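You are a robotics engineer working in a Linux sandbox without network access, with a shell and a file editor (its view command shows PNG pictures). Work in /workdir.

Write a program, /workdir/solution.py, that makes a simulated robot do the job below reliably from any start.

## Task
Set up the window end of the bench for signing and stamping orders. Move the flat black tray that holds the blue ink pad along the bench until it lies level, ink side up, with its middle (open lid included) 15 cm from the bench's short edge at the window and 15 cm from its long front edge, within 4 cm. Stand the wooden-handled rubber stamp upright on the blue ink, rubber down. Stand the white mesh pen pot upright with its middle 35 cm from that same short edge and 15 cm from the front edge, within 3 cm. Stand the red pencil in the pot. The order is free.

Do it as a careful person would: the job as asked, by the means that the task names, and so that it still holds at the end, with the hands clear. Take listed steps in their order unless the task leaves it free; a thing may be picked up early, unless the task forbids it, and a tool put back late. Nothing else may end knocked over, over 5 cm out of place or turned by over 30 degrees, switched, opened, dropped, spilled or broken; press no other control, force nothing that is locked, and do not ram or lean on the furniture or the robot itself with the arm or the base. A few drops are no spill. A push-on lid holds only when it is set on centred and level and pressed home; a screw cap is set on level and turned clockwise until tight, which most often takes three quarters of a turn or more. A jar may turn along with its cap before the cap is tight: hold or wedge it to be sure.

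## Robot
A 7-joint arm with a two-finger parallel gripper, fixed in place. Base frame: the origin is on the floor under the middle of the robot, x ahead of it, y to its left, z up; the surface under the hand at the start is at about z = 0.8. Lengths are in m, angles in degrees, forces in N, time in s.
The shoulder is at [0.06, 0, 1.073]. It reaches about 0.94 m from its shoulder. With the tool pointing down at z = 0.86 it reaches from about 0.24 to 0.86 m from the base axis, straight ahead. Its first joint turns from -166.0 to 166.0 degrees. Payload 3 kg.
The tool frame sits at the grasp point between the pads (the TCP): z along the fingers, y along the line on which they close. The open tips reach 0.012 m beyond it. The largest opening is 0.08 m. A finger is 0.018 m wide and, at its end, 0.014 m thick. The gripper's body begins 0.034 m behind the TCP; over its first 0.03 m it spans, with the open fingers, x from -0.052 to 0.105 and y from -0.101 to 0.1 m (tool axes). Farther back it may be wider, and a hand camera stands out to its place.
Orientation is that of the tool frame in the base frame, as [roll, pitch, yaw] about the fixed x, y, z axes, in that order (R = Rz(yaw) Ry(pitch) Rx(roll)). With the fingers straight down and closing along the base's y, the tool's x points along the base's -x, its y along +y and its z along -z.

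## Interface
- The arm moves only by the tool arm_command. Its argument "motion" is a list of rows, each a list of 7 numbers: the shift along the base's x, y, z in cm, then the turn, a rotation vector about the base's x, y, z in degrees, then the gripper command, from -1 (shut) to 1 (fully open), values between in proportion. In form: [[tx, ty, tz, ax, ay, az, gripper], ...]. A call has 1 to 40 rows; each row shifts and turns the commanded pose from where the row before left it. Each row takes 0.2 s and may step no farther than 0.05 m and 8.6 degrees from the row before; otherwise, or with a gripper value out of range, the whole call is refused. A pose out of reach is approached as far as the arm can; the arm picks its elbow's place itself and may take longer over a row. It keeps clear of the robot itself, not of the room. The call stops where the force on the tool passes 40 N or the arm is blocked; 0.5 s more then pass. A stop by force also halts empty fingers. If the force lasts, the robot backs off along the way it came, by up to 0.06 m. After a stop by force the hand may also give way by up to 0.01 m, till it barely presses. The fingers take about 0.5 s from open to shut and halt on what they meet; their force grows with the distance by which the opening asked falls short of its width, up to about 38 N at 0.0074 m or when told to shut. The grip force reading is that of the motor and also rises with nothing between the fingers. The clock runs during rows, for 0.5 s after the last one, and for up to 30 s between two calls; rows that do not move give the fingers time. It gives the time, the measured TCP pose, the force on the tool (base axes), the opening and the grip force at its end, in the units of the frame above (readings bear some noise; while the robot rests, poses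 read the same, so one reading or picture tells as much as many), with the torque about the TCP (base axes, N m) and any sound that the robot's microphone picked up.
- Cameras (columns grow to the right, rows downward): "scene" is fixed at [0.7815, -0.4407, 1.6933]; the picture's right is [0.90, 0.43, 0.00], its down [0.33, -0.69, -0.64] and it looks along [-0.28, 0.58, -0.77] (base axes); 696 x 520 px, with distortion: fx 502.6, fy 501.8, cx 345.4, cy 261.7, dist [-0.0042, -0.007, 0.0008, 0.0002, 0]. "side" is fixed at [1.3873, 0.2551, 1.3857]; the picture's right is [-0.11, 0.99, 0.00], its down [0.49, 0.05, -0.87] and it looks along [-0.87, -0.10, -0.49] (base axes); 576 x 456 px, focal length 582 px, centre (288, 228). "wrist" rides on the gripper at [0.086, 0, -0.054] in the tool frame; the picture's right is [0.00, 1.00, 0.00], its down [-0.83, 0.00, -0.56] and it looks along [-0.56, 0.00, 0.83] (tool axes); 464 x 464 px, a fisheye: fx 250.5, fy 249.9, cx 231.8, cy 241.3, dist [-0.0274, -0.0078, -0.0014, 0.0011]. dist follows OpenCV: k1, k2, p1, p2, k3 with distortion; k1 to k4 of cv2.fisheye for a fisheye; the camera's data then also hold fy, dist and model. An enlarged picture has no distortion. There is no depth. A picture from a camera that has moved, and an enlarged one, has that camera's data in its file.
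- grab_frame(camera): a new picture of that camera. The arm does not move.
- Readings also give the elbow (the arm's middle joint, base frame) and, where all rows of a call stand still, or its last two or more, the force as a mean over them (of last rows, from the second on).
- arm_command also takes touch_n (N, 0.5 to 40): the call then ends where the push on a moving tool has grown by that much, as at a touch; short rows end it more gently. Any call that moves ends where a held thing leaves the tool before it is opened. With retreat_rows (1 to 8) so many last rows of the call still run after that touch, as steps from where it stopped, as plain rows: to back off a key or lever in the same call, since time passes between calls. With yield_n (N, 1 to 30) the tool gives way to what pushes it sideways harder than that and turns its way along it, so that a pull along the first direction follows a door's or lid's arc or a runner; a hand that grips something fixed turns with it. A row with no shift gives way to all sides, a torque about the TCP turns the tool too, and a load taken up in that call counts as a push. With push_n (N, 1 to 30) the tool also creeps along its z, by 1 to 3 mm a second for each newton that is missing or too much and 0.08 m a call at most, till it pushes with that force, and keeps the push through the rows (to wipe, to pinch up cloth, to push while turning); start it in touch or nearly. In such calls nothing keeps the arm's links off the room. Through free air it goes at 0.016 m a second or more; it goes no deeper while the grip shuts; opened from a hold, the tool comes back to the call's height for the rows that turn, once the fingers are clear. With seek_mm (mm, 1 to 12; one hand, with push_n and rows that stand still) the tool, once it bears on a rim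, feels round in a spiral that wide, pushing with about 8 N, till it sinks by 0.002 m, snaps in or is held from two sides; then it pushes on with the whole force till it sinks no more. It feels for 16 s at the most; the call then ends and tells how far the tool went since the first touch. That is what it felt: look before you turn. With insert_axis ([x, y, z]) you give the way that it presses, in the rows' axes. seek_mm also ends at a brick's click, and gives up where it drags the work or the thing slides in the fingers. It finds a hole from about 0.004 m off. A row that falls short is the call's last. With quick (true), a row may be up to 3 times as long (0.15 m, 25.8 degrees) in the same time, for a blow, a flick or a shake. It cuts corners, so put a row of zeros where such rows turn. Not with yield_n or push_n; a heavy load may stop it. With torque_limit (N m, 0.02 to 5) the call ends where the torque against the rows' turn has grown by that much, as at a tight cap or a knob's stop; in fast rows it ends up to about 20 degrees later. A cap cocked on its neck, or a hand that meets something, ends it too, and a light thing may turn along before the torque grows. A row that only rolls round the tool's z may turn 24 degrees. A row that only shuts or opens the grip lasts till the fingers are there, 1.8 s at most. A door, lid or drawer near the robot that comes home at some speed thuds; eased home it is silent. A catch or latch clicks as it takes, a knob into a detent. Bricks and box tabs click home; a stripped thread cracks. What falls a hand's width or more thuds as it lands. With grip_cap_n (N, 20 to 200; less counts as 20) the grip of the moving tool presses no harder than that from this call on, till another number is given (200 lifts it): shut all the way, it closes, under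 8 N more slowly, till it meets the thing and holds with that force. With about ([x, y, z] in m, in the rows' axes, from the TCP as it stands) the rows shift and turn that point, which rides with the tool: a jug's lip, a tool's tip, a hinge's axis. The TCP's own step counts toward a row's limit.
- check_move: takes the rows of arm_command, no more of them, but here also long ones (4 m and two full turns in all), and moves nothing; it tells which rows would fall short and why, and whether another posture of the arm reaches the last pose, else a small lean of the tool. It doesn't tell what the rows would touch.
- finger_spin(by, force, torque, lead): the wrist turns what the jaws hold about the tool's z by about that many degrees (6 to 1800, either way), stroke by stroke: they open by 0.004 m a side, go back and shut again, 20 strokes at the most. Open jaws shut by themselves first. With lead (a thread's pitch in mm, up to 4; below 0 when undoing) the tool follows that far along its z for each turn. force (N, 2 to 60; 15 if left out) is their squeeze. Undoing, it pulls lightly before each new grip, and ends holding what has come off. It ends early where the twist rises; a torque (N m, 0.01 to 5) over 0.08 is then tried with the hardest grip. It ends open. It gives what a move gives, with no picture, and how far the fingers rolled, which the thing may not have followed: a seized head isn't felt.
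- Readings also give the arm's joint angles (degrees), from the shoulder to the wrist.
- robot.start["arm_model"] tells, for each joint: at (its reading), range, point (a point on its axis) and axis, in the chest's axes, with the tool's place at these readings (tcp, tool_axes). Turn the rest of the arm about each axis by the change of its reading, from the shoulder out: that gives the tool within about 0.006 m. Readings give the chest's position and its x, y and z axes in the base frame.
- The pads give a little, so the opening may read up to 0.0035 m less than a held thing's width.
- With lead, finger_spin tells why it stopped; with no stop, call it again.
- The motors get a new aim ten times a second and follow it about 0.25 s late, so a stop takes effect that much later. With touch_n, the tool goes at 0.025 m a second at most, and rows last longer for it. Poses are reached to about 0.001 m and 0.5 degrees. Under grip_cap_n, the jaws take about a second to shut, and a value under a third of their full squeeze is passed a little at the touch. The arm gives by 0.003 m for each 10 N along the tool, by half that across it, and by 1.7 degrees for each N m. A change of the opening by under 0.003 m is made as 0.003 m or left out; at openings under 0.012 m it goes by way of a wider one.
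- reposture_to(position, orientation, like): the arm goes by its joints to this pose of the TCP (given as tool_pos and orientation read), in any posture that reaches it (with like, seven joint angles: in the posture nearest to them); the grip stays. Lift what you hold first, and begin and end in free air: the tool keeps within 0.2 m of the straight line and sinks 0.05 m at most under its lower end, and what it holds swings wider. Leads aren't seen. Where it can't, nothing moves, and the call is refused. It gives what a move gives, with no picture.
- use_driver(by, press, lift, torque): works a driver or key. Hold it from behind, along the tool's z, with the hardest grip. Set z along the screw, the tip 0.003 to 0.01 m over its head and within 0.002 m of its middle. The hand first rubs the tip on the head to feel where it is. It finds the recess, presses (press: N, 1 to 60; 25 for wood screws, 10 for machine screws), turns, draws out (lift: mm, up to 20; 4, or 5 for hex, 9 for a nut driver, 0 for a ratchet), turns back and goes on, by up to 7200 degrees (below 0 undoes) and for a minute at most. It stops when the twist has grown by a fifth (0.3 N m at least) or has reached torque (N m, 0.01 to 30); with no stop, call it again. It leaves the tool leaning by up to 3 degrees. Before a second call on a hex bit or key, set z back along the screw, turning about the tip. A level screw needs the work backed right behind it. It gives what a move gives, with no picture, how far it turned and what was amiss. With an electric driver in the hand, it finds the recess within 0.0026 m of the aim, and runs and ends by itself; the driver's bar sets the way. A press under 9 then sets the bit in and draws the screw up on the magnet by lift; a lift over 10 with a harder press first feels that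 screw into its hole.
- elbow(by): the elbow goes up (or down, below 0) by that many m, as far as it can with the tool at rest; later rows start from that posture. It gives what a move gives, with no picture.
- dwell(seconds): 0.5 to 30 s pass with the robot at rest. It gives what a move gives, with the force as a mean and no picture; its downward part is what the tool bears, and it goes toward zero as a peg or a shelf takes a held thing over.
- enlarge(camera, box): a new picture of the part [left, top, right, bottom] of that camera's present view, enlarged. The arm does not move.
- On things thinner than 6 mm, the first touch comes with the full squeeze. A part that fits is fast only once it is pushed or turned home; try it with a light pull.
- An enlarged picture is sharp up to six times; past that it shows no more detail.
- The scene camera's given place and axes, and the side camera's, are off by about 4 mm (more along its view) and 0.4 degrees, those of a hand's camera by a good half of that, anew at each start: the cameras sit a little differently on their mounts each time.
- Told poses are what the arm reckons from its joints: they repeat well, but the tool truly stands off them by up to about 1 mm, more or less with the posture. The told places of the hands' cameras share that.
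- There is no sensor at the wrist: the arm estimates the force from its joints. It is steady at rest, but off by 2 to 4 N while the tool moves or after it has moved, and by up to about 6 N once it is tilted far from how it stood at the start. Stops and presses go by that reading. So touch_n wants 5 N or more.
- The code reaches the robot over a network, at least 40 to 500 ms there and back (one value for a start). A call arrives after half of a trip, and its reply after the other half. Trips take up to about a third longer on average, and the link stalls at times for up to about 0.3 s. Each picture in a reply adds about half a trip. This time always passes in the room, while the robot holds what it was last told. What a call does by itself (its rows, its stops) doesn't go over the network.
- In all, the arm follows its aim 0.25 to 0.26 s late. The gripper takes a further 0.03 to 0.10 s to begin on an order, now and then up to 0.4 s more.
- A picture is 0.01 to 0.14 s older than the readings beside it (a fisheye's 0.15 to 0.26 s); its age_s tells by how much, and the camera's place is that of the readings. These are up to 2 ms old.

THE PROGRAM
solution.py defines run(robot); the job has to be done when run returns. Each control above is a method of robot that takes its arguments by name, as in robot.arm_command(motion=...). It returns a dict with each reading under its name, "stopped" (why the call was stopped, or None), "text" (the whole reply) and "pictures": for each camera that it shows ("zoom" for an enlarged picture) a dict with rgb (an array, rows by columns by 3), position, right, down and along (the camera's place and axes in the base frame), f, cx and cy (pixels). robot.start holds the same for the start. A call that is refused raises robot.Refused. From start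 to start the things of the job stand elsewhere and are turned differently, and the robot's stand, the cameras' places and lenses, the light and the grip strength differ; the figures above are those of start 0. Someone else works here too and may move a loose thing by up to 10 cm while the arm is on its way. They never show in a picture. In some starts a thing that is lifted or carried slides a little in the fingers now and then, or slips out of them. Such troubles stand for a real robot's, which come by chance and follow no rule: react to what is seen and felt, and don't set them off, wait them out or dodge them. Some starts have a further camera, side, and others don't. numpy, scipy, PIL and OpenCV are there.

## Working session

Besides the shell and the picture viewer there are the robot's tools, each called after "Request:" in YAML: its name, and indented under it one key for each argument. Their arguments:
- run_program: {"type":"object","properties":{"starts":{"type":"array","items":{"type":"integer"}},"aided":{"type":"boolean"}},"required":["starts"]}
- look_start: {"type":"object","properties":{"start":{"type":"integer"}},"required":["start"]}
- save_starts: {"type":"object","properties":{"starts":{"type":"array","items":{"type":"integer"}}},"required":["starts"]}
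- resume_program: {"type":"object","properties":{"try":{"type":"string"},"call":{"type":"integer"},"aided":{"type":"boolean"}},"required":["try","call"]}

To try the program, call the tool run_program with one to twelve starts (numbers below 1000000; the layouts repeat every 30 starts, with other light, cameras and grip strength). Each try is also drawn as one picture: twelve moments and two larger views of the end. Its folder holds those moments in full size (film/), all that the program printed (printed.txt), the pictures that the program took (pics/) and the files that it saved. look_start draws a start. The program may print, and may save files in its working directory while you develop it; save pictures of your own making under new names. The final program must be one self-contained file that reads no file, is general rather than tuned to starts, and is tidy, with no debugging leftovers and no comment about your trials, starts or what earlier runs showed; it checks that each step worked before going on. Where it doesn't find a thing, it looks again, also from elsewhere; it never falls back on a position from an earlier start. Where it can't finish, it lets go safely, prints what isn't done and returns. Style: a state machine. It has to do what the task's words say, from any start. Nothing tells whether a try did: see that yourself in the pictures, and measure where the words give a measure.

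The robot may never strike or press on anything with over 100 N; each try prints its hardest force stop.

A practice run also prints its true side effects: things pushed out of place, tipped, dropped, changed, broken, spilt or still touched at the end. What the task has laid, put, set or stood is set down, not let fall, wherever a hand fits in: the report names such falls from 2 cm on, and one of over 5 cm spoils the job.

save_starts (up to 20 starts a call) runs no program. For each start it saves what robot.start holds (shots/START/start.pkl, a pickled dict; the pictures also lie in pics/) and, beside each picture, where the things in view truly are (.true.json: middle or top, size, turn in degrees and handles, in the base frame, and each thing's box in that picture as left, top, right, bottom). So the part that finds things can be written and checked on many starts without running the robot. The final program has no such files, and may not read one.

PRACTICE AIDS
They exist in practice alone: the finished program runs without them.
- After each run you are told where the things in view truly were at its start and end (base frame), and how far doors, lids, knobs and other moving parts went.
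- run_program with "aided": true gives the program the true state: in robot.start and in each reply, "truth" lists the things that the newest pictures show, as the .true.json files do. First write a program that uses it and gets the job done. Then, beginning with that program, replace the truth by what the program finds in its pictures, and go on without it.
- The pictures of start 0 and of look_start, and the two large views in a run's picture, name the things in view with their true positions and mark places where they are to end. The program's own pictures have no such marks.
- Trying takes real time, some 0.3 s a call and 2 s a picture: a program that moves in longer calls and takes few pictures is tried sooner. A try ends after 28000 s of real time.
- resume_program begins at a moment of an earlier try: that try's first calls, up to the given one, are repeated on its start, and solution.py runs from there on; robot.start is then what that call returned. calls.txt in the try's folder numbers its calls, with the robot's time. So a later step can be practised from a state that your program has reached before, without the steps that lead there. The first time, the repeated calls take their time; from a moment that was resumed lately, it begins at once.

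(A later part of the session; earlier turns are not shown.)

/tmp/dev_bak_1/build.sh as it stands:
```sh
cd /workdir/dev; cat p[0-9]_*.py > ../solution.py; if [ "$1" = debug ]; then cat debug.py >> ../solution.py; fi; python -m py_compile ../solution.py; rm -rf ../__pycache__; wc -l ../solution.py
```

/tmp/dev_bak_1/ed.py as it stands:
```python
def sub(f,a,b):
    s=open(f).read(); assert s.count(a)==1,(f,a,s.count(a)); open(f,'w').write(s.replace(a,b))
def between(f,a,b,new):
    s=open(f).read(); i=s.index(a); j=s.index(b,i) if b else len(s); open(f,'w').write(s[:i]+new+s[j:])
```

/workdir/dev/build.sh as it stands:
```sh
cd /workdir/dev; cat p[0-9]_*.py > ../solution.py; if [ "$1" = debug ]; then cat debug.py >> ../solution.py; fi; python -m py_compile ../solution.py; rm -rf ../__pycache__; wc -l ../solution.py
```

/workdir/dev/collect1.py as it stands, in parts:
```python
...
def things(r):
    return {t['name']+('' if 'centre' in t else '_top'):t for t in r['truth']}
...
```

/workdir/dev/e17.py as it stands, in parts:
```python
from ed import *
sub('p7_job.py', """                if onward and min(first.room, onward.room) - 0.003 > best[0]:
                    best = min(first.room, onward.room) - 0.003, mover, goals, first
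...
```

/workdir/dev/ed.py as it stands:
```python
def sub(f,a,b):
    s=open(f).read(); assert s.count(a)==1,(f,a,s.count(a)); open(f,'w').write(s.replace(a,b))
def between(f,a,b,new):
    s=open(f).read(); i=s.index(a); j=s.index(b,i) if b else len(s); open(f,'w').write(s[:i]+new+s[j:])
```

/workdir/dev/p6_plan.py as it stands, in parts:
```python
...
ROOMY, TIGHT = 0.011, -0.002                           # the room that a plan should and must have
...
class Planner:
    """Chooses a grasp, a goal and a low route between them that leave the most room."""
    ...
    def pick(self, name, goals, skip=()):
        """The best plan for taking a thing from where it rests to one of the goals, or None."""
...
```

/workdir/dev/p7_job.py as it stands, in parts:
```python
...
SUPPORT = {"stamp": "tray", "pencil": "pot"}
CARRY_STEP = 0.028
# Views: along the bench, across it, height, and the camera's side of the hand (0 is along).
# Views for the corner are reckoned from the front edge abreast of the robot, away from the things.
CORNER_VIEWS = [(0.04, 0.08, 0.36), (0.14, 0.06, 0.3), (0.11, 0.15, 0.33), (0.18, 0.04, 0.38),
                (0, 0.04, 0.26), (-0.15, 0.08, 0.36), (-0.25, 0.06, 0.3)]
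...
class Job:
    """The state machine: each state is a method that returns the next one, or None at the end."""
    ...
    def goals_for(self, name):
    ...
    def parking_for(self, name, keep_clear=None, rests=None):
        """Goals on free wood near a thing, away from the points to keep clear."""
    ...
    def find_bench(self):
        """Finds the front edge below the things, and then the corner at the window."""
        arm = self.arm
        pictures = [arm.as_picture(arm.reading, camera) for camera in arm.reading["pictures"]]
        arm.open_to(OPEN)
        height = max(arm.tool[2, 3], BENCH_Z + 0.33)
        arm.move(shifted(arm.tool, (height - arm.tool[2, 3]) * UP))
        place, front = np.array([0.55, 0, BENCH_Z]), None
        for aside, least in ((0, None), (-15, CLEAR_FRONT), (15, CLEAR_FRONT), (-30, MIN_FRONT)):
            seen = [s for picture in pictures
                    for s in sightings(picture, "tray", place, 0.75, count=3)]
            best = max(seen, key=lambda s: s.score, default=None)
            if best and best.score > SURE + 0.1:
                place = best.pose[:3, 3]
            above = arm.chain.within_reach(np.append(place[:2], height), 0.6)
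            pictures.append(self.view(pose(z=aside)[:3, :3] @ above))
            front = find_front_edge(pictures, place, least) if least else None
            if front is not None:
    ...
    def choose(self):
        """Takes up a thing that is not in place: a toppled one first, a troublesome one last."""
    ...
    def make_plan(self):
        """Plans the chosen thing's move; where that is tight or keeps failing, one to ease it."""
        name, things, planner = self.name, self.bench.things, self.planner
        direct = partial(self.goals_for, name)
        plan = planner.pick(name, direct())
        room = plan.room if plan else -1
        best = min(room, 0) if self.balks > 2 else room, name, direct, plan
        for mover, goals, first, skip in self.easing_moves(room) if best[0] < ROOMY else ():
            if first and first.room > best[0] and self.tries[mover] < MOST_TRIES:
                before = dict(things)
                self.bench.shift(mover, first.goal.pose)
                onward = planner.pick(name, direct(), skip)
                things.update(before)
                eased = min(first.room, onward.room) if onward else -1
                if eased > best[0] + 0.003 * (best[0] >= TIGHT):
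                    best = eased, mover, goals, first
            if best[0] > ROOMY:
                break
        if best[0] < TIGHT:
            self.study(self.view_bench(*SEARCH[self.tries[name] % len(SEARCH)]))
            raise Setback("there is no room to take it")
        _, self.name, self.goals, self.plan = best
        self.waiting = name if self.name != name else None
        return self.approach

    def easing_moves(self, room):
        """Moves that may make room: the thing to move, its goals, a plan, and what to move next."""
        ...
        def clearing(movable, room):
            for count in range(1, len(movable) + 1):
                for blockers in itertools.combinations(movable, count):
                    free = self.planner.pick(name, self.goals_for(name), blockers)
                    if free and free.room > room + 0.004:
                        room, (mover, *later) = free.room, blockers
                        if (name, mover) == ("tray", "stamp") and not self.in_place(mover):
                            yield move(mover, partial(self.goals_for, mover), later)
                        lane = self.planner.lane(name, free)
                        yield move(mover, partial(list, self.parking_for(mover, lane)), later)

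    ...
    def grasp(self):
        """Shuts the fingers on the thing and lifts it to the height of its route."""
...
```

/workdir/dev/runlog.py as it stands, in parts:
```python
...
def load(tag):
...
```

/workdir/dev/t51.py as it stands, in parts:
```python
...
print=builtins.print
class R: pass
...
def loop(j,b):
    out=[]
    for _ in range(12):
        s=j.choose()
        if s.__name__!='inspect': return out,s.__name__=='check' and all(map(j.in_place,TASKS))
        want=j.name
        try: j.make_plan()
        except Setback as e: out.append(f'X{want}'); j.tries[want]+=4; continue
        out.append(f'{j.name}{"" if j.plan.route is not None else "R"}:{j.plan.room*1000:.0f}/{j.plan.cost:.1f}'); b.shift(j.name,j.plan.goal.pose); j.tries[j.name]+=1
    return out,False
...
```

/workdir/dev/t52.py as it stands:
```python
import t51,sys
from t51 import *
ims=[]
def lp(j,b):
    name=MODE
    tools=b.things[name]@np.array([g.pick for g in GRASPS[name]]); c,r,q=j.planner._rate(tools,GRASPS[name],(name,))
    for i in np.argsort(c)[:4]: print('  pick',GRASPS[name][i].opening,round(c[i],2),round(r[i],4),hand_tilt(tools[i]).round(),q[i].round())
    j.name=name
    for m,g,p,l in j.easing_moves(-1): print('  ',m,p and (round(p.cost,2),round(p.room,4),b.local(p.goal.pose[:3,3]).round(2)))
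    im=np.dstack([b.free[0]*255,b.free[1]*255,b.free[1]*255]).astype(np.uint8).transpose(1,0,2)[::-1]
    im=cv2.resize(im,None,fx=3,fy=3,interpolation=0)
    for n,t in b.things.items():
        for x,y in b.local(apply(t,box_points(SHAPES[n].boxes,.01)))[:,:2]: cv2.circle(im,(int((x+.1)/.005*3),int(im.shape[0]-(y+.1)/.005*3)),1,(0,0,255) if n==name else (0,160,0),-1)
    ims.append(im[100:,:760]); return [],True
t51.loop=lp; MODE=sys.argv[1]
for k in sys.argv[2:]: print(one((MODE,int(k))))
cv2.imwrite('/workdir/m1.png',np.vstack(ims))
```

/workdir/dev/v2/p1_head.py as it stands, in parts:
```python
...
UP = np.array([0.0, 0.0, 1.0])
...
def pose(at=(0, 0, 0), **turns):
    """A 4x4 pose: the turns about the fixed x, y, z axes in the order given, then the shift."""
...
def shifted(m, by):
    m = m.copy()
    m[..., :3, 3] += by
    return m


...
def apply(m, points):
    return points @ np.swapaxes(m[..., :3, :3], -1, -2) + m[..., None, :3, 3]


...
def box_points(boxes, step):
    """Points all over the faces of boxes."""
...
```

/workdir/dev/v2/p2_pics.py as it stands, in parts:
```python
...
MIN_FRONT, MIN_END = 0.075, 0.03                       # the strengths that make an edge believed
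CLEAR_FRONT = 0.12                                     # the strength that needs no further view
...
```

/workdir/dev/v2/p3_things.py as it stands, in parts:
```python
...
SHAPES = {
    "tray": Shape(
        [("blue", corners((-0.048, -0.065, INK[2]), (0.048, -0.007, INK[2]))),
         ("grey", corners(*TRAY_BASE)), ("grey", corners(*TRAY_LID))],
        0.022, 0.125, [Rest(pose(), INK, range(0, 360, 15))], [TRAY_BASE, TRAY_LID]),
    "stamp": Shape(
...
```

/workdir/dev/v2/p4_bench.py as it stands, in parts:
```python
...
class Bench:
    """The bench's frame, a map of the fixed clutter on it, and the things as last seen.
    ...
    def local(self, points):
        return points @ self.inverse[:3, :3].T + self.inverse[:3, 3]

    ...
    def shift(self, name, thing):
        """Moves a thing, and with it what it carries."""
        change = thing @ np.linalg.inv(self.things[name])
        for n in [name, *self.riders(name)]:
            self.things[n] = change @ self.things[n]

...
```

```bash
cd /workdir/dev && cat /workdir/runs/046_start99/dbg.txt | cut -c1-200; cat /workdir/runs/046_start99/calls.txt | tail -20; sed -n 70,92p /workdir/runs/038_start99/dbg.txt | cut -c1-170; cat fault.py
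```

```text
0 find_bench None t=236 j=[21, 29, 11, 113, -23, 45, -47]
   edge 0.019 n3
   edge 0.056 n3
   edge 0.018 n4
   edge 0.077 n4
   edge 0.021 n5
   edge 0.066 n5
find_bench (None): the bench's front edge was not found
14 finish None t=257 j=[-16, -11, -16, 122, -3, 69, 2]
Not done: the ink tray is not at its place; the stamp is not standing on the ink; the pen pot is not standing at its place; the pencil is not standing in the pot.
END t 257.4 tries {None: 1} cpu 2
171 231.4 s arm_command
172 232.6 s arm_command
173 233.6 s arm_command
174 234.4 s arm_command
175 235.5 s dwell
176 235.6 s grab_frame
177 236.5 s arm_command
178 238.8 s arm_command
179 242.7 s arm_command
180 243.8 s dwell
181 243.9 s grab_frame
182 246.3 s arm_command
183 247.4 s dwell
184 247.4 s grab_frame
185 250.8 s arm_command
186 251.9 s dwell
187 252.1 s grab_frame
188 256.3 s arm_command
189 257.4 s dwell
190 257.5 s grab_frame
151 inspect pencil t=201 j=[27, -3, 19, 134, 1, 49, -90]
155 make_plan pencil t=208 j=[4, 23, -6, 94, 3, 63, -1]
   plan pencil cost 1.34 room 21 to [0.33, 0.15, 0.08] tilt 12/54 n 30 cpu 0.5
155 approach pencil t=208 j=[4, 23, -6, 94, 3, 63, -1]
163 grasp pencil t=217 j=[4, 53, -2, 67, -4, 71, -26]
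    touch 165 stopped in row 16: the force on the tool changed by as much as was asked; the commanded pose now lies on the row's line, as far along as the tool got
   feel left 5.6 z 0.8137 f [1.8, -1.5, 2.7]
   held gap 0.0202 nominal err [53, -114, 169]
fault (pencil): at [0.349, 0.159, 0.203]
carry (pencil): injected
173 recover pencil t=237 j=[-9, 3, 46, 126, 61, 63, -119]
174 review pencil t=238 j=[-9, 3, 46, 126, 61, 63, -119]
     178 reposture_to None [27.2, 2.3, 9.3, 125.8, 62.8, 64.1, -119.8]
     183 reposture_to None [36.7, 3.2, 12.4, 121.0, -1.1, 56.1, -64.6]
185 search pencil t=255 j=[37, 3, 12, 121, -1, 56, -65]
   pencil at [0.216, 0.219, 0.004] tilt 0 err [4, -3, 0]
193 inspect pencil t=264 j=[42, 4, 15, 109, -1, 67, 12]
196 make_plan pencil t=267 j=[43, 16, 16, 106, -5, 59, 4]
   plan pencil cost 1.26 room -1 to [0.23, 0.27, 0.0] tilt 0/0 n RAKE cpu 6.8
196 approach pencil t=267 j=[43, 16, 16, 106, -5, 59, 4]
approach (pencil): it is not under the hand
204 recover pencil t=283 j=[50, 30, 12, 110, -9, 41, 44]
206 inspect pencil t=286 j=[49, 22, 14, 108, -7, 51, 43]

_carry=Job.carry
def _faulty(s):
    done=_J.setdefault('faults',set()); rng=np.random.default_rng(int(abs(s.robot.start['pictures']['scene']['position'][0])*1e6)+len(done))
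    route=s.plan.route
    if s.name not in done and len(route)>2 and s.name in ('stamp','pencil'):
        fine=np.concatenate([line(a,b,step=0.004) for a,b in zip([s.arm.tool,*route],route)]); th=fine@np.linalg.inv(s.plan.grasp.hold); k=None
        if s.name=='stamp':
            p=th[:,:3,3].copy(); p[:,2]=0.804; d=s.bench.distance_to('tray',p); hit=np.flatnonzero(d<rng.uniform(0.0,0.045))
            if len(hit) and hit[0]>3: k=hit[0]
        elif s.plan.goal.pose[2,3]>0.85:
            up=np.flatnonzero(th[:,2,3]>0.86); k=up[int(rng.uniform(0.05,0.9)*len(up))]
        if k is not None:
            done.add(s.name); a=max(k-21,0)
            if a: s.arm.follow(fine[:a+1][::-7][::-1],CARRY_STEP)
            rows=s.arm._rows(fine[a:k+8:7][1:] if a else fine[:k+8][::-7][::-1])
            for r in rows[-2:]: r[6]=0.3 if s.name=='stamp' else -0.5
            s.arm.reading=s.robot.arm_command(motion=rows); s.arm.grip=rows[-1][6]
            s.follow_hand(); s.arm.open_to(0.07); s.arm.reading=dict(s.arm.reading); s.set_down=lambda: None
            print('fault (%s): at'%s.name,s.bench.local(th[k,:3,3]).round(3).tolist())
            raise Setback('injected')
    s.__dict__.pop('set_down',None)
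    return _carry(s)
_faulty.__name__='carry'
Job.carry=_faulty
```

View /workdir/runs/046_start99/film.png

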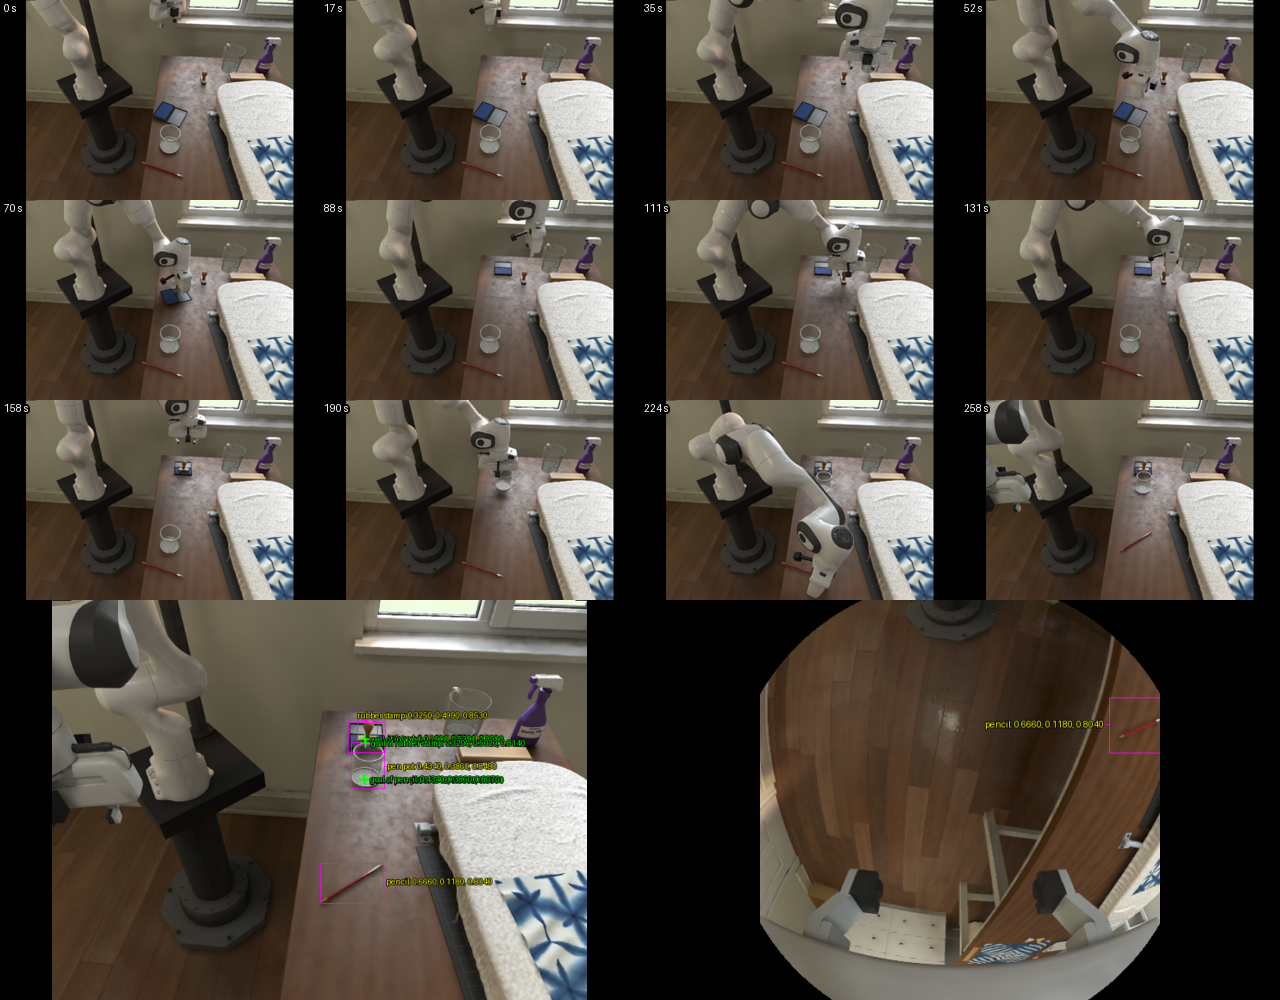

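```bash
cd /workdir/dev && python - <<'E'
from ed import *
sub('p7_job.py','''        for aside, least in ((0, None), (-15, CLEAR_FRONT), (15, CLEAR_FRONT), (-30, MIN_FRONT)):
''','''        for aside, least in FRONT_VIEWS:
''')
sub('p7_job.py','''CARRY_STEP = 0.028
''','''CARRY_STEP = 0.028
# Views for the front edge: the turn away from the tray, and the strength that the edge then needs.
FRONT_VIEWS = [(0, None), (-15, CLEAR_FRONT), (15, CLEAR_FRONT), (-30, MIN_FRONT), (40, MIN_FRONT)]
''')
E
sh build.sh; cat lib.py | head -20
cat > t60.py <<'E'
import t51
from t51 import *
D,L=load('038_start99'); r=R(); r.start=start; j=Job(r); b=j.bench=Bench(D['frame'],()); b.free=np.unpackbits(D['free'])[:b.free.size].reshape(b.free.shape)>0
j.planner=Planner(b,j.arm.chain); j.study=lambda *a:[]; j.view_bench=lambda *a:None
b.things=dict([e for e in L if e['n']>=210][0]['things'])
print({n:b.local(t[:3,3]).round(3).tolist() for n,t in b.things.items()})
for _ in range(14):
    s=j.choose()
    if s.__name__!='inspect': print(s.__name__); break
    want=j.name
    try: j.make_plan()
    except Setback as e: print('X',want); j.tries[want]+=1; j.balks+=1; continue
    p=j.plan; rake=p.route is None
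    print(j.name,'RAKE' if rake else '',round(p.room*1000),round(p.cost,2),b.local(p.goal.pose[:3,3]).round(2))
    tool=b.things[j.name]@p.grasp.pick
    if j.name=='pencil' and p.room<0.002:
        j.planner.mishaps.append(shifted(tool,0.015*UP)); j.balks+=1; j.tries['pencil']+=1; continue
    b.shift(j.name,p.goal.pose); j.tries[j.name]+=1; j.balks=0
E
python t60.py
```

```text
1704 ../solution.py
import glob,sys
sys.path.insert(0,'/workdir/dev')
for _f in sorted(glob.glob('/workdir/dev/p[0-9]_*.py')): exec(compile(open(_f).read(),_f,'exec'))
from data import *; from mont import mont
np.set_printoptions(precision=3,suppress=True,linewidth=200)
def tool_of(r):
    m=np.eye(4); m[:3,:3]=Rotation.from_euler('xyz',r['orientation'],degrees=True).as_matrix(); m[:3,3]=r['tool_pos']; return m
def wrist(r,tool=None,gap=0.08):
    p=r['pictures']['wrist']
    if tool is None:
        A=np.array([p['right'],p['down'],p['along']]); At=np.array([[0,1,0],[-.828,0,-.561],[-.561,0,.828]])
        tool=np.eye(4); tool[:3,:3]=Rotation.from_matrix(A.T@At).as_matrix(); tool[:3,3]=p['position']-tool[:3,:3]@[0.0852,0,-0.0558]
    return Picture(p,tool,gap)
def true_bench(T):
    o,u,v,y=bench(T); return pose([*o,0.8],z=y)
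{'tray': [0.154, 0.15, 0.0], 'stamp': [0.197, 0.153, 0.014], 'pot': [0.358, 0.15, 0.0], 'pencil': [0.213, 0.222, 0.004]}
pencil RAKE 0 1.16 [0.23 0.27 0.  ]
pencil RAKE 0 1.16 [0.23 0.27 0.  ]
X pencil
X pencil
X pencil
X pencil
X pencil
X pencil
X pencil
X pencil
X pencil
X pencil
check
```

```bash
cd /workdir/dev && cat > t61.py <<'E'
import t51
from t51 import *
D,L=load('038_start99'); r=R(); r.start=start; j=Job(r); b=j.bench=Bench(D['frame'],()); b.free=np.unpackbits(D['free'])[:b.free.size].reshape(b.free.shape)>0
j.planner=Planner(b,j.arm.chain); j.study=lambda *a:[]; j.view_bench=lambda *a:None
b.things=dict([e for e in L if e['n']>=210][0]['things']); j.name='pencil'
for sk in ((),('tray',),('tray','stamp'),('pot',),('tray','pot'),('tray','stamp','pot')):
    p=j.planner.pick('pencil',j.goals_for('pencil'),sk); print(sk,p and (round(p.room,4),round(p.cost,2)))
    p=j.planner.pick('pencil',j.parking_for('pencil'),sk); print('   park',p and (round(p.room,4),round(p.cost,2)))
for m,g,p,l in j.easing_moves(-1): print('  ',m,p and (round(p.cost,2),round(p.room,4),b.local(p.goal.pose[:3,3]).round(2)),l)
im=np.dstack([b.free[0]*255,b.free[1]*255,b.free[1]*255]).astype(np.uint8).transpose(1,0,2)[::-1]
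im=cv2.resize(im,None,fx=4,fy=4,interpolation=0)
for n,t in b.things.items():
    for x,y in b.local(apply(t,box_points(SHAPES[n].boxes,.01)))[:,:2]: cv2.circle(im,(int((x+.1)/.005*4),int(im.shape[0]-(y+.1)/.005*4)),1,(0,0,255) if n=='pencil' else (0,160,0),-1)
cv2.imwrite('/workdir/m1.png',im[140:,:800])
E
python t61.py
```

```text
() (np.float64(-0.0042), np.float64(3.44))
   park (np.float64(-0.0123), np.float64(4.58))
('tray',) (np.float64(0.0025), np.float64(2.59))
   park (np.float64(-0.0099), np.float64(3.53))
('tray', 'stamp') (np.float64(-0.0103), np.float64(4.35))
   park (np.float64(0.0198), np.float64(0.56))
('pot',) (np.float64(0.0056), np.float64(1.6))
   park (np.float64(0.0105), np.float64(1.13))
('tray', 'pot') (np.float64(0.0056), np.float64(1.36))
   park (np.float64(0.0024), np.float64(1.31))
('tray', 'stamp', 'pot') (np.float64(0.0195), np.float64(1.16))
   park (np.float64(0.0378), np.float64(0.36))
   pencil (np.float64(4.58), np.float64(-0.0123), array([0.53, 0.1 , 0.  ])) ()
   pencil (np.float64(1.16), np.float64(-0.0005), array([0.23, 0.27, 0.  ])) ()
   pencil (np.float64(2.4), np.float64(-0.008), array([0.19, 0.18, 0.  ])) ()
   pencil (np.float64(2.43), np.float64(-0.008), array([0.25, 0.3 , 0.  ])) ()
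   pencil (np.float64(3.41), np.float64(-0.0108), array([0.18, 0.14, 0.  ])) ()
   tray (np.float64(1.89), np.float64(-0.0079), array([0.53, 0.1 , 0.  ])) []
```

View /workdir/m1.png

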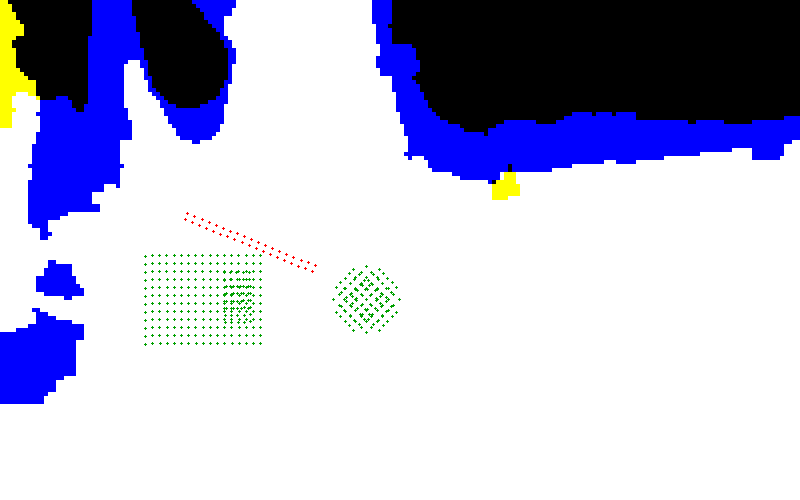

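```bash
cd /workdir/dev && nproc && python - <<'E'
from ed import *
sub('p7_job.py','''            for count in range(1, len(movable) + 1):
                for blockers''','''            for count in range(1, len(movable) + 1):
                least = room + 0.004
                for blockers''')
sub('p7_job.py','''                    if free and free.room > room + 0.004:
                        room, (mover, *later) = free.room, blockers
''','''                    if free and free.room > least:
                        room, (mover, *later) = max(room, free.room), blockers
''')
E
python t60.py; (time python t51.py pencil 120) 2>&1 | cut -c1-200 | tail -40
```

```text
2
{'tray': [0.154, 0.15, 0.0], 'stamp': [0.197, 0.153, 0.014], 'pot': [0.358, 0.15, 0.0], 'pencil': [0.213, 0.222, 0.004]}
pot  39 0.25 [0.5  0.12 0.  ]
pencil  9 1.86 [0.51 0.12 0.08]
pot  8 0.57 [0.35 0.15 0.  ]
check
pencil ok 119 of 120 moves [(1, 97), (2, 20), (3, 3)] cpu max 18
11 027_start107 ([0.42, 0.17], 92) True ['pencil:3/2.5'] 1
20 027_start94 ([0.43, 0.18], -82) True ['pencil:2/2.4'] 2
34 026_start65 ([0.26, 0.18], -81) True ['pot:45/0.3', 'pencil:21/1.1', 'pot:9/0.6'] 8
41 027_start107 ([0.96, 0.25], -17) True ['pencilR:11/0.4', 'pencil:20/0.4', 'pencil:24/0.9'] 18
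53 028_start90 ([0.39, 0.19], -66) False ['Xpencil', 'Xpencil', 'Xpencil'] 16
111 027_start98 ([0.43, 0.13], -78) True ['pencil:10/2.8'] 3
113 028_start90 ([0.41, 0.16], -95) True ['pencil:2/2.5'] 1

real	2m58.941s
user	2m37.437s
sys	0m1.493s
```

```bash
cd /workdir/dev && python t52.py pencil 53; (time python t51.py stamp 100) 2>&1 | cut -c1-220 | tail -30
```

```text
  pick 0.06 2.08 -0.0066 0.0 [ 50.  28.   0. 122.   0.  30. -19.]
  pick 0.06 2.22 -0.0072 0.0 [ 50.  29.   0. 121.   0.  30. -18.]
  pick 0.06 2.25 -0.0073 0.0 [ 50.  28.   0. 123.   0.  29. -19.]
  pick 0.06 2.3 -0.0075 0.0 [ 48.  28.   0. 122.   0.  30. -21.]
   pencil (np.float64(4.0), np.float64(-0.0075), array([0.53, 0.1 , 0.  ]))
   pencil (np.float64(4.44), np.float64(-0.0132), array([0.44, 0.21, 0.  ]))
   pencil (np.float64(7.75), np.float64(-0.0183), array([0.47, 0.23, 0.  ]))
   pencil (np.float64(24.55), np.float64(-0.0288), array([0.35, 0.17, 0.  ]))
   pencil (np.float64(28.03), np.float64(-0.0375), array([0.31, 0.16, 0.  ]))
   tray (np.float64(6.08), np.float64(-0.016), array([0.62, 0.1 , 0.  ]))
   pot (np.float64(0.36), np.float64(0.017), array([0.59, 0.1 , 0.  ]))
(53, '028_start90', ([0.39, 0.19], -66), True, [], 6)
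Still running in the background as job /tmp/bash_jobs.1000/491b3ddb3632 (pid 10422).
```

View /workdir/m1.png

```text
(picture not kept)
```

```bash
tail -n +13 /tmp/bash_jobs.1000/491b3ddb3632/stdout
```

```text
stamp ok 95 of 100 moves [(4, 6), (5, 50), (6, 31), (7, 9), (8, 4)] cpu max 29
10 027_start106 ([0.53, 0.16], 139) True ['stamp:2/1.4', 'stamp:16/1.9', 'stamp:17/0.4', 'tray:25/0.1', 'pot:42/0.1', 'pencil:24/0.9'] 9
14 027_start74 ([0.49, 0.19], 123) True ['stamp:16/0.6', 'stamp:16/1.8', 'stamp:24/0.4', 'tray:30/0.1', 'stamp:17/0.3', 'pot:62/0.1', 'pencil:23/0.5', 'pencil:21/1.3'] 11
16 027_start76 ([0.22, 0.26], 179) False ['Xstamp', 'Xstamp', 'pot:40/0.1', 'pencil:24/0.9', 'Xstamp'] 10
34 026_start65 ([0.33, 0.3], 129) False ['Xstamp', 'Xstamp', 'pot:70/0.1', 'pencil:21/1.4', 'Xstamp'] 6
41 027_start107 ([0.61, 0.07], 77) True ['stamp:15/1.0', 'stamp:16/1.9', 'stamp:49/0.2', 'tray:28/0.1', 'stamp:17/0.3', 'pot:61/0.0', 'pencilR:11/0.5', 'pencil:18/1.3'] 29
63 026_start64 ([0.36, 0.31], 72) True ['stamp:2/1.9', 'stamp:16/1.7', 'stamp:17/0.3', 'pot:17/0.3', 'pencil:23/1.0'] 6
68 026_start70 ([0.39, 0.27], -53) False ['Xstamp', 'Xstamp', 'pot:27/0.1', 'pencil:23/1.0', 'Xstamp'] 14
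74 027_start74 ([0.53, 0.18], 158) True ['stamp:16/0.8', 'stamp:16/1.8', 'stamp:24/0.4', 'tray:30/0.1', 'stamp:17/0.3', 'pot:62/0.1', 'pencil:23/0.5', 'pencil:21/1.3'] 12
77 027_start77 ([0.66, 0.07], 90) True ['stamp:-2/2.7', 'stamp:16/1.9', 'stamp:41/0.3', 'tray:23/0.1', 'stamp:17/0.3', 'pot:61/0.0', 'pencilR:11/0.5', 'pencil:18/1.3'] 22
80 027_start94 ([0.37, 0.36], 101) False ['Xstamp', 'Xstamp', 'tray:23/0.1', 'pot:17/0.2', 'pencil:24/1.0', 'Xstamp'] 10
98 026_start70 ([0.43, 0.28], -13) False ['Xstamp', 'Xstamp', 'tray:41/0.1', 'pot:27/0.0', 'pencil:23/1.0', 'Xstamp'] 17

real	13m57.845s
user	12m42.233s
sys	0m9.051s
```

```bash
cd /workdir/dev && cp p7_job.py /tmp/p7_before.py && python - <<'E'
from ed import *
sub('p7_job.py','''                eased = min(first.room, onward.room) if onward else -1
''','''                # Once it is stuck, any move that can be made is worth making.
                eased = min(first.room, max(onward.room if onward else -1,
                                            TIGHT if self.balks > 1 else -1))
''')
sub('t51.py',"j.tries[want]+=4; continue","j.tries[want]+=1; j.balks+=1; continue")
sub('t51.py',"j.tries[j.name]+=1","j.tries[j.name]+=1; j.balks=0")
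sub('t51.py',"for _ in range(12):","for _ in range(24):")
E
cat > t62.py <<'E'
from t51 import *
if __name__=='__main__':
    with mp.Pool(2) as P:
        for r in P.imap(one,[('pencil',53)]+[('stamp',k) for k in (16,34,68,80,98)]): print(*r,flush=True)
E
timeout 560 python t62.py
```

```text
53 028_start90 ([0.39, 0.19], -66) True ['Xpencil', 'Xpencil', 'pot:17/0.4', 'pencilR:34/0.0', 'pot:17/0.2', 'pencil:3/1.9'] 21
16 027_start76 ([0.22, 0.26], 179) False ['Xstamp', 'Xstamp', 'Xstamp', 'Xstamp', 'Xstamp', 'Xstamp', 'Xstamp', 'pencil:35/0.4', 'pot:53/0.1', 'pencil:24/1.0', 'Xstamp', 'Xstamp', 'Xstamp', 'Xstamp', 'Xstamp'] 39
34 026_start65 ([0.33, 0.3], 129) False ['Xstamp', 'Xstamp', 'Xstamp', 'Xstamp', 'Xstamp', 'Xstamp', 'Xstamp', 'pencil:18/1.2', 'pot:49/0.1', 'pencil:23/0.9', 'Xstamp', 'Xstamp', 'Xstamp', 'Xstamp', 'Xstamp'] 25
68 026_start70 ([0.39, 0.27], -53) False ['Xstamp', 'Xstamp', 'Xstamp', 'Xstamp', 'Xstamp', 'Xstamp', 'Xstamp', 'pencil:19/1.0', 'pot:28/0.1', 'pencil:24/1.0', 'Xstamp', 'Xstamp', 'pot:9/0.6', 'pot:9/0.5', 'Xstamp', 'Xstamp', 'pot:9/0.6', 'pot:9/0.5', 'Xstamp'] 79
80 027_start94 ([0.37, 0.36], 101) False ['Xstamp', 'Xstamp', 'Xstamp', 'Xstamp', 'Xstamp', 'Xstamp', 'Xstamp', 'tray:24/0.1', 'tray:48/0.1', 'pot:17/0.2', 'pencil:24/1.0', 'Xstamp', 'Xstamp', 'Xstamp', 'Xstamp', 'Xstamp'] 36
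98 026_start70 ([0.43, 0.28], -13) False ['Xstamp', 'Xstamp', 'Xstamp', 'Xstamp', 'Xstamp', 'Xstamp', 'Xstamp', 'tray:37/0.1', 'tray:38/0.1', 'pot:27/0.0', 'pencil:23/1.0', 'Xstamp', 'Xstamp', 'Xstamp', 'Xstamp', 'Xstamp'] 68
```

```bash
cd /workdir/dev && sh build.sh && awk 'length>100' ../solution.py; python -m pyflakes ../solution.py 2>&1 | head; python -c "import ast;ast.parse(open('/workdir/solution.py').read())"; md5sum ../solution.py; cp ../solution.py final_v2.py
cat > judge.py <<'E'
import sys,re,numpy as np
# usage: judge.py file-with-run_program-output
E
ls /workdir/runs/033_start20; cat /workdir/runs/033_start20/printed.txt
```

```text
1707 ../solution.py
python3.13: No module named pyflakes
230f6316e7d648a54171002bc8d4a0c9  ../solution.py
calls.txt
film
film.png
pics
printed.txt
solution.py
Done.
```

Request:
run_program:
  starts: [120,121,122,123,124,125,126,127,128,129]

```text
start 120: the program ran to its end; ended at 223 s after 163 calls; force stops 0; side effects: none; picture: runs/047_start120/film.png
truly, at the start (base frame, m): ink pad middle [0.475, 0.217, 0.808], turned 157.0 degrees; bench left end top [0.29, 0.488, 0.8], turned -45.0 degrees; rubber stamp middle [0.362, 0.327, 0.839], turned 142.0 degrees; ink pad top [0.49, 0.25, 0.814], turned 157.0 degrees; pen pot middle [0.653, 0.19, 0.849], turned -35.0 degrees; pencil middle [0.787, -0.062, 0.804], turned 171.0 degrees
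truly, at the end (base frame, m): ink pad middle [0.226, 0.532, 0.808], turned 150.0 degrees; bench left end top [0.29, 0.488, 0.8], turned -45.0 degrees; rubber stamp middle [0.243, 0.562, 0.853], turned 149.0 degrees; ink pad top [0.244, 0.563, 0.814], turned 150.0 degrees; pen pot middle [0.367, 0.388, 0.849], turned -37.0 degrees; pencil middle [0.354, 0.398, 0.876], turned 142.0 degrees; measuring jug middle [0.403, 0.757, 0.872], turned 155.0 degrees; wooden clapper middle [0.552, 0.721, 0.822], turned 48.0 degrees
truly, parts that move: water mist bottle trigger turns from 0 (shut) to 20 (open) degrees: -0 at the start, -0 to -0 on the way, -0 at the end; spray button slides from 0 (shut) to 5 (open) mm: -0 at the start, -0 to -0 on the way, -0 at the end; steam burst button slides from 0 (shut) to 5 (open) mm: -0 at the start, -0 to -0 on the way, -0 at the end
Done.

start 121: the program ran to its end; ended at 294 s after 186 calls; force stops 0; side effects: none; picture: runs/047_start121/film.png
truly, at the start (base frame, m): ink pad middle [0.521, 0.266, 0.808], turned 23.0 degrees; bench left end top [0.29, 0.559, 0.8], turned -45.0 degrees; rubber stamp middle [0.371, 0.356, 0.839], turned -13.0 degrees; ink pad top [0.535, 0.233, 0.814], turned 23.0 degrees; pen pot middle [0.597, 0.095, 0.849], turned -77.0 degrees; pencil middle [0.727, -0.057, 0.804], turned 150.0 degrees
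truly, at the end (base frame, m): ink pad middle [0.223, 0.601, 0.808], turned 90.0 degrees; bench left end top [0.29, 0.559, 0.8], turned -45.0 degrees; rubber stamp middle [0.258, 0.602, 0.853], turned 86.0 degrees; ink pad top [0.259, 0.601, 0.814], turned 90.0 degrees; pen pot middle [0.361, 0.462, 0.849], turned -75.0 degrees; pencil middle [0.35, 0.474, 0.876], turned 137.0 degrees; measuring jug middle [0.403, 0.827, 0.872], turned 155.0 degrees; wooden clapper middle [0.552, 0.792, 0.822], turned 48.0 degrees
truly, parts that move: water mist bottle trigger turns from 0 (shut) to 20 (open) degrees: -0 at the start, -0 to -0 on the way, -0 at the end
approach (pot): it has moved
Done.

start 122: the program ran to its end; ended at 221 s after 167 calls; force stops 0; side effects: none; picture: runs/047_start122/film.png
truly, at the start (base frame, m): ink pad middle [0.521, 0.375, 0.808], turned -51.0 degrees; bench left end top [0.325, 0.594, 0.8], turned -45.0 degrees; rubber stamp middle [0.363, 0.412, 0.839], turned -119.0 degrees; ink pad top [0.493, 0.353, 0.814], turned -51.0 degrees; pen pot middle [0.589, 0.194, 0.849], turned 156.0 degrees; pencil middle [0.911, 0.077, 0.804], turned -121.0 degrees
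truly, at the end (base frame, m): ink pad middle [0.258, 0.631, 0.808], turned -45.0 degrees; bench left end top [0.325, 0.594, 0.8], turned -45.0 degrees; rubber stamp middle [0.229, 0.604, 0.853], turned -44.0 degrees; ink pad top [0.233, 0.606, 0.814], turned -45.0 degrees; pen pot middle [0.397, 0.489, 0.849], turned 158.0 degrees; pencil middle [0.408, 0.477, 0.876], turned -39.0 degrees; measuring jug middle [0.438, 0.863, 0.872], turned 155.0 degrees; wooden clapper middle [0.587, 0.827, 0.822], turned 48.0 degrees
truly, parts that move: water mist bottle trigger turns from 0 (shut) to 20 (open) degrees: -0 at the start, -0 to -0 on the way, -0 at the end
Done.

start 123: the program ran to its end; ended at 261 s after 179 calls; force stops 0; side effects: none; picture: runs/047_start123/film.png
truly, at the start (base frame, m): ink pad middle [0.503, 0.188, 0.808], turned -139.0 degrees; bench left end top [0.325, 0.523, 0.8], turned -45.0 degrees; rubber stamp middle [0.462, 0.33, 0.839], turned 57.0 degrees; ink pad top [0.479, 0.215, 0.814], turned -139.0 degrees; pen pot middle [0.754, -0.028, 0.849], turned 141.0 degrees; pencil middle [0.901, -0.052, 0.804], turned 125.0 degrees
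truly, at the end (base frame, m): ink pad middle [0.258, 0.563, 0.808], turned -90.0 degrees; bench left end top [0.325, 0.523, 0.8], turned -45.0 degrees; rubber stamp middle [0.219, 0.563, 0.853], turned 88.0 degrees; ink pad top [0.222, 0.563, 0.814], turned -90.0 degrees; pen pot middle [0.395, 0.422, 0.849], turned 139.0 degrees; pencil middle [0.384, 0.435, 0.876], turned 119.0 degrees; measuring jug middle [0.438, 0.792, 0.872], turned 155.0 degrees; wooden clapper middle [0.587, 0.757, 0.822], turned 48.0 degrees
truly, parts that move: water mist bottle trigger turns from 0 (shut) to 20 (open) degrees: -0 at the start, -0 to -0 on the way, -0 at the end
Done.

start 124: the program ran to its end; ended at 338 s after 189 calls; force stops 0; side effects: none; picture: runs/047_start124/film.png
truly, at the start (base frame, m): ink pad middle [0.62, -0.248, 0.808], turned 165.0 degrees; bench left end top [0.6, 0.14, 0.8], turned -90.0 degrees; rubber stamp middle [0.805, 0.014, 0.839], turned -73.0 degrees; ink pad top [0.629, -0.213, 0.814], turned 165.0 degrees; pen pot middle [0.5, -0.564, 0.849], turned -27.0 degrees; pencil middle [0.54, -0.451, 0.804], turned -158.0 degrees
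truly, at the end (base frame, m): ink pad middle [0.58, 0.22, 0.808], turned -150.0 degrees; bench left end top [0.6, 0.14, 0.8], turned -90.0 degrees; rubber stamp middle [0.564, 0.252, 0.853], turned 30.0 degrees; ink pad top [0.562, 0.251, 0.814], turned -150.0 degrees; pen pot middle [0.579, 0.013, 0.849], turned -21.0 degrees; pencil middle [0.585, 0.028, 0.875], turned -104.0 degrees; measuring jug middle [0.87, 0.25, 0.872], turned 110.0 degrees; wooden clapper middle [0.95, 0.12, 0.822], turned 3.0 degrees
truly, parts that move: water mist bottle trigger turns from 0 (shut) to 20 (open) degrees: -0 at the start, -0 to -0 on the way, -0 at the end
Done.

start 125: the program ran to its end; ended at 273 s after 176 calls; force stops 0; side effects: none; picture: runs/047_start125/film.png
truly, at the start (base frame, m): ink pad middle [0.594, 0.205, 0.808], turned 135.0 degrees; bench left end top [0.361, 0.488, 0.8], turned -45.0 degrees; rubber stamp middle [0.457, 0.489, 0.839], turned -71.0 degrees; ink pad top [0.62, 0.231, 0.814], turned 135.0 degrees; pen pot middle [0.674, 0.101, 0.849], turned 40.0 degrees; pencil middle [0.74, 0.008, 0.804], turned -154.0 degrees; measuring jug middle [0.474, 0.757, 0.872], turned 155.0 degrees
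truly, at the end (base frame, m): ink pad middle [0.291, 0.527, 0.808], turned -150.0 degrees; bench left end top [0.361, 0.488, 0.8], turned -45.0 degrees; rubber stamp middle [0.275, 0.558, 0.853], turned -148.0 degrees; ink pad top [0.273, 0.558, 0.814], turned -150.0 degrees; pen pot middle [0.432, 0.386, 0.849], turned 39.0 degrees; pencil middle [0.428, 0.401, 0.875], turned -62.0 degrees; measuring jug middle [0.474, 0.757, 0.872], turned 155.0 degrees; wooden clapper middle [0.622, 0.721, 0.822], turned 48.0 degrees
truly, parts that move: water mist bottle trigger turns from 0 (shut) to 20 (open) degrees: -0 at the start, -0 to -0 on the way, -0 at the end
Done.

start 126: the program ran to its end; ended at 369 s after 262 calls; force stops 0; side effects: none; picture: runs/047_start126/film.png
truly, at the start (base frame, m): ink pad middle [0.503, 0.274, 0.808], turned 4.0 degrees; bench left end top [0.361, 0.488, 0.8], turned -45.0 degrees; rubber stamp middle [0.395, 0.467, 0.839], turned 41.0 degrees; ink pad top [0.506, 0.238, 0.814], turned 4.0 degrees; pen pot middle [0.689, 0.161, 0.849], turned 30.0 degrees; pencil middle [0.684, 0.01, 0.804], turned 122.0 degrees
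truly, at the end (base frame, m): ink pad middle [0.289, 0.532, 0.808], turned 45.0 degrees; bench left end top [0.361, 0.488, 0.8], turned -45.0 degrees; rubber stamp middle [0.314, 0.506, 0.853], turned 41.0 degrees; ink pad top [0.315, 0.506, 0.814], turned 45.0 degrees; pen pot middle [0.433, 0.391, 0.849], turned 30.0 degrees; pencil middle [0.42, 0.4, 0.876], turned 131.0 degrees; measuring jug middle [0.474, 0.757, 0.872], turned 155.0 degrees; wooden clapper middle [0.622, 0.721, 0.822], turned 48.0 degrees
truly, parts that move: water mist bottle trigger turns from 0 (shut) to 20 (open) degrees: -0 at the start, -0 to -0 on the way, -0 at the end
search (tray): not found
search (tray): not found
search (tray): not found
Not done: the ink tray is not at its place; the stamp is not standing on the ink.

start 127: the program ran to its end; ended at 321 s after 224 calls; force stops 0; side effects: none; picture: runs/047_start127/film.png
truly, at the start (base frame, m): ink pad middle [0.544, 0.305, 0.808], turned -22.0 degrees; bench left end top [0.36, 0.559, 0.8], turned -45.0 degrees; rubber stamp middle [0.542, 0.513, 0.839], turned -3.0 degrees; ink pad top [0.531, 0.272, 0.814], turned -22.0 degrees; pen pot middle [0.648, 0.17, 0.849], turned -51.0 degrees; pencil middle [0.82, 0.048, 0.804], turned 67.0 degrees
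truly, at the end (base frame, m): ink pad middle [0.295, 0.595, 0.808], turned 105.0 degrees; bench left end top [0.36, 0.559, 0.8], turned -45.0 degrees; rubber stamp middle [0.327, 0.605, 0.853], turned 107.0 degrees; ink pad top [0.33, 0.604, 0.814], turned 105.0 degrees; pen pot middle [0.437, 0.452, 0.849], turned -53.0 degrees; pencil middle [0.429, 0.466, 0.876], turned 122.0 degrees; measuring jug middle [0.473, 0.828, 0.872], turned 155.0 degrees; wooden clapper middle [0.622, 0.792, 0.822], turned 48.0 degrees
truly, parts that move: water mist bottle trigger turns from 0 (shut) to 20 (open) degrees: -0 at the start, -0 to -0 on the way, -0 at the end
approach (tray): it has moved
Done.

start 128: the program ran to its end; ended at 256 s after 198 calls; force stops 0; side effects: none; picture: runs/047_start128/film.png
truly, at the start (base frame, m): ink pad middle [0.439, 0.27, 0.808], turned 131.0 degrees; bench left end top [0.29, 0.559, 0.8], turned -45.0 degrees; rubber stamp middle [0.634, 0.306, 0.839], turned -169.0 degrees; ink pad top [0.466, 0.293, 0.814], turned 131.0 degrees; pen pot middle [0.801, 0.077, 0.849], turned 130.0 degrees; pencil middle [0.865, -0.008, 0.804], turned -127.0 degrees
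truly, at the end (base frame, m): ink pad middle [0.22, 0.601, 0.808], turned 135.0 degrees; bench left end top [0.29, 0.559, 0.8], turned -45.0 degrees; rubber stamp middle [0.247, 0.627, 0.853], turned -44.0 degrees; ink pad top [0.246, 0.627, 0.814], turned 135.0 degrees; pen pot middle [0.369, 0.447, 0.849], turned 121.0 degrees; pencil middle [0.384, 0.44, 0.876], turned -37.0 degrees; measuring jug middle [0.403, 0.827, 0.872], turned 155.0 degrees; wooden clapper middle [0.552, 0.792, 0.822], turned 48.0 degrees
truly, parts that move: water mist bottle trigger turns from 0 (shut) to 20 (open) degrees: -0 at the start, -0 to -0 on the way, -0 at the end; spray button slides from 0 (shut) to 5 (open) mm: -0 at the start, -0 to -0 on the way, -0 at the end; steam burst button slides from 0 (shut) to 5 (open) mm: -0 at the start, -0 to -0 on the way, -0 at the end
carry (stamp): stopped in row 8: the held thing left the tool; the commanded pose is now the measured one
carry (pot): stopped in row 9: the held thing left the tool; the commanded pose is now the measured one
Done.

start 129: the program ran to its end; ended at 285 s after 167 calls; force stops 0; side effects: none; picture: runs/047_start129/film.png
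truly, at the start (base frame, m): ink pad middle [0.531, 0.204, 0.808], turned -67.0 degrees; bench left end top [0.36, 0.488, 0.8], turned -45.0 degrees; rubber stamp middle [0.462, 0.528, 0.839], turned -43.0 degrees; ink pad top [0.498, 0.19, 0.814], turned -67.0 degrees; pen pot middle [0.66, 0.081, 0.849], turned -56.0 degrees; pencil middle [0.723, -0.016, 0.804], turned -150.0 degrees
truly, at the end (base frame, m): ink pad middle [0.29, 0.535, 0.808], turned -90.0 degrees; bench left end top [0.36, 0.488, 0.8], turned -45.0 degrees; rubber stamp middle [0.256, 0.535, 0.853], turned -92.0 degrees; ink pad top [0.254, 0.535, 0.814], turned -90.0 degrees; pen pot middle [0.432, 0.392, 0.849], turned -54.0 degrees; pencil middle [0.421, 0.404, 0.875], turned -56.0 degrees; measuring jug middle [0.473, 0.757, 0.872], turned 155.0 degrees; wooden clapper middle [0.622, 0.721, 0.822], turned 48.0 degrees
truly, parts that move: water mist bottle trigger turns from 0 (shut) to 20 (open) degrees: -0 at the start, -0 to -0 on the way, -0 at the end
Done.
```

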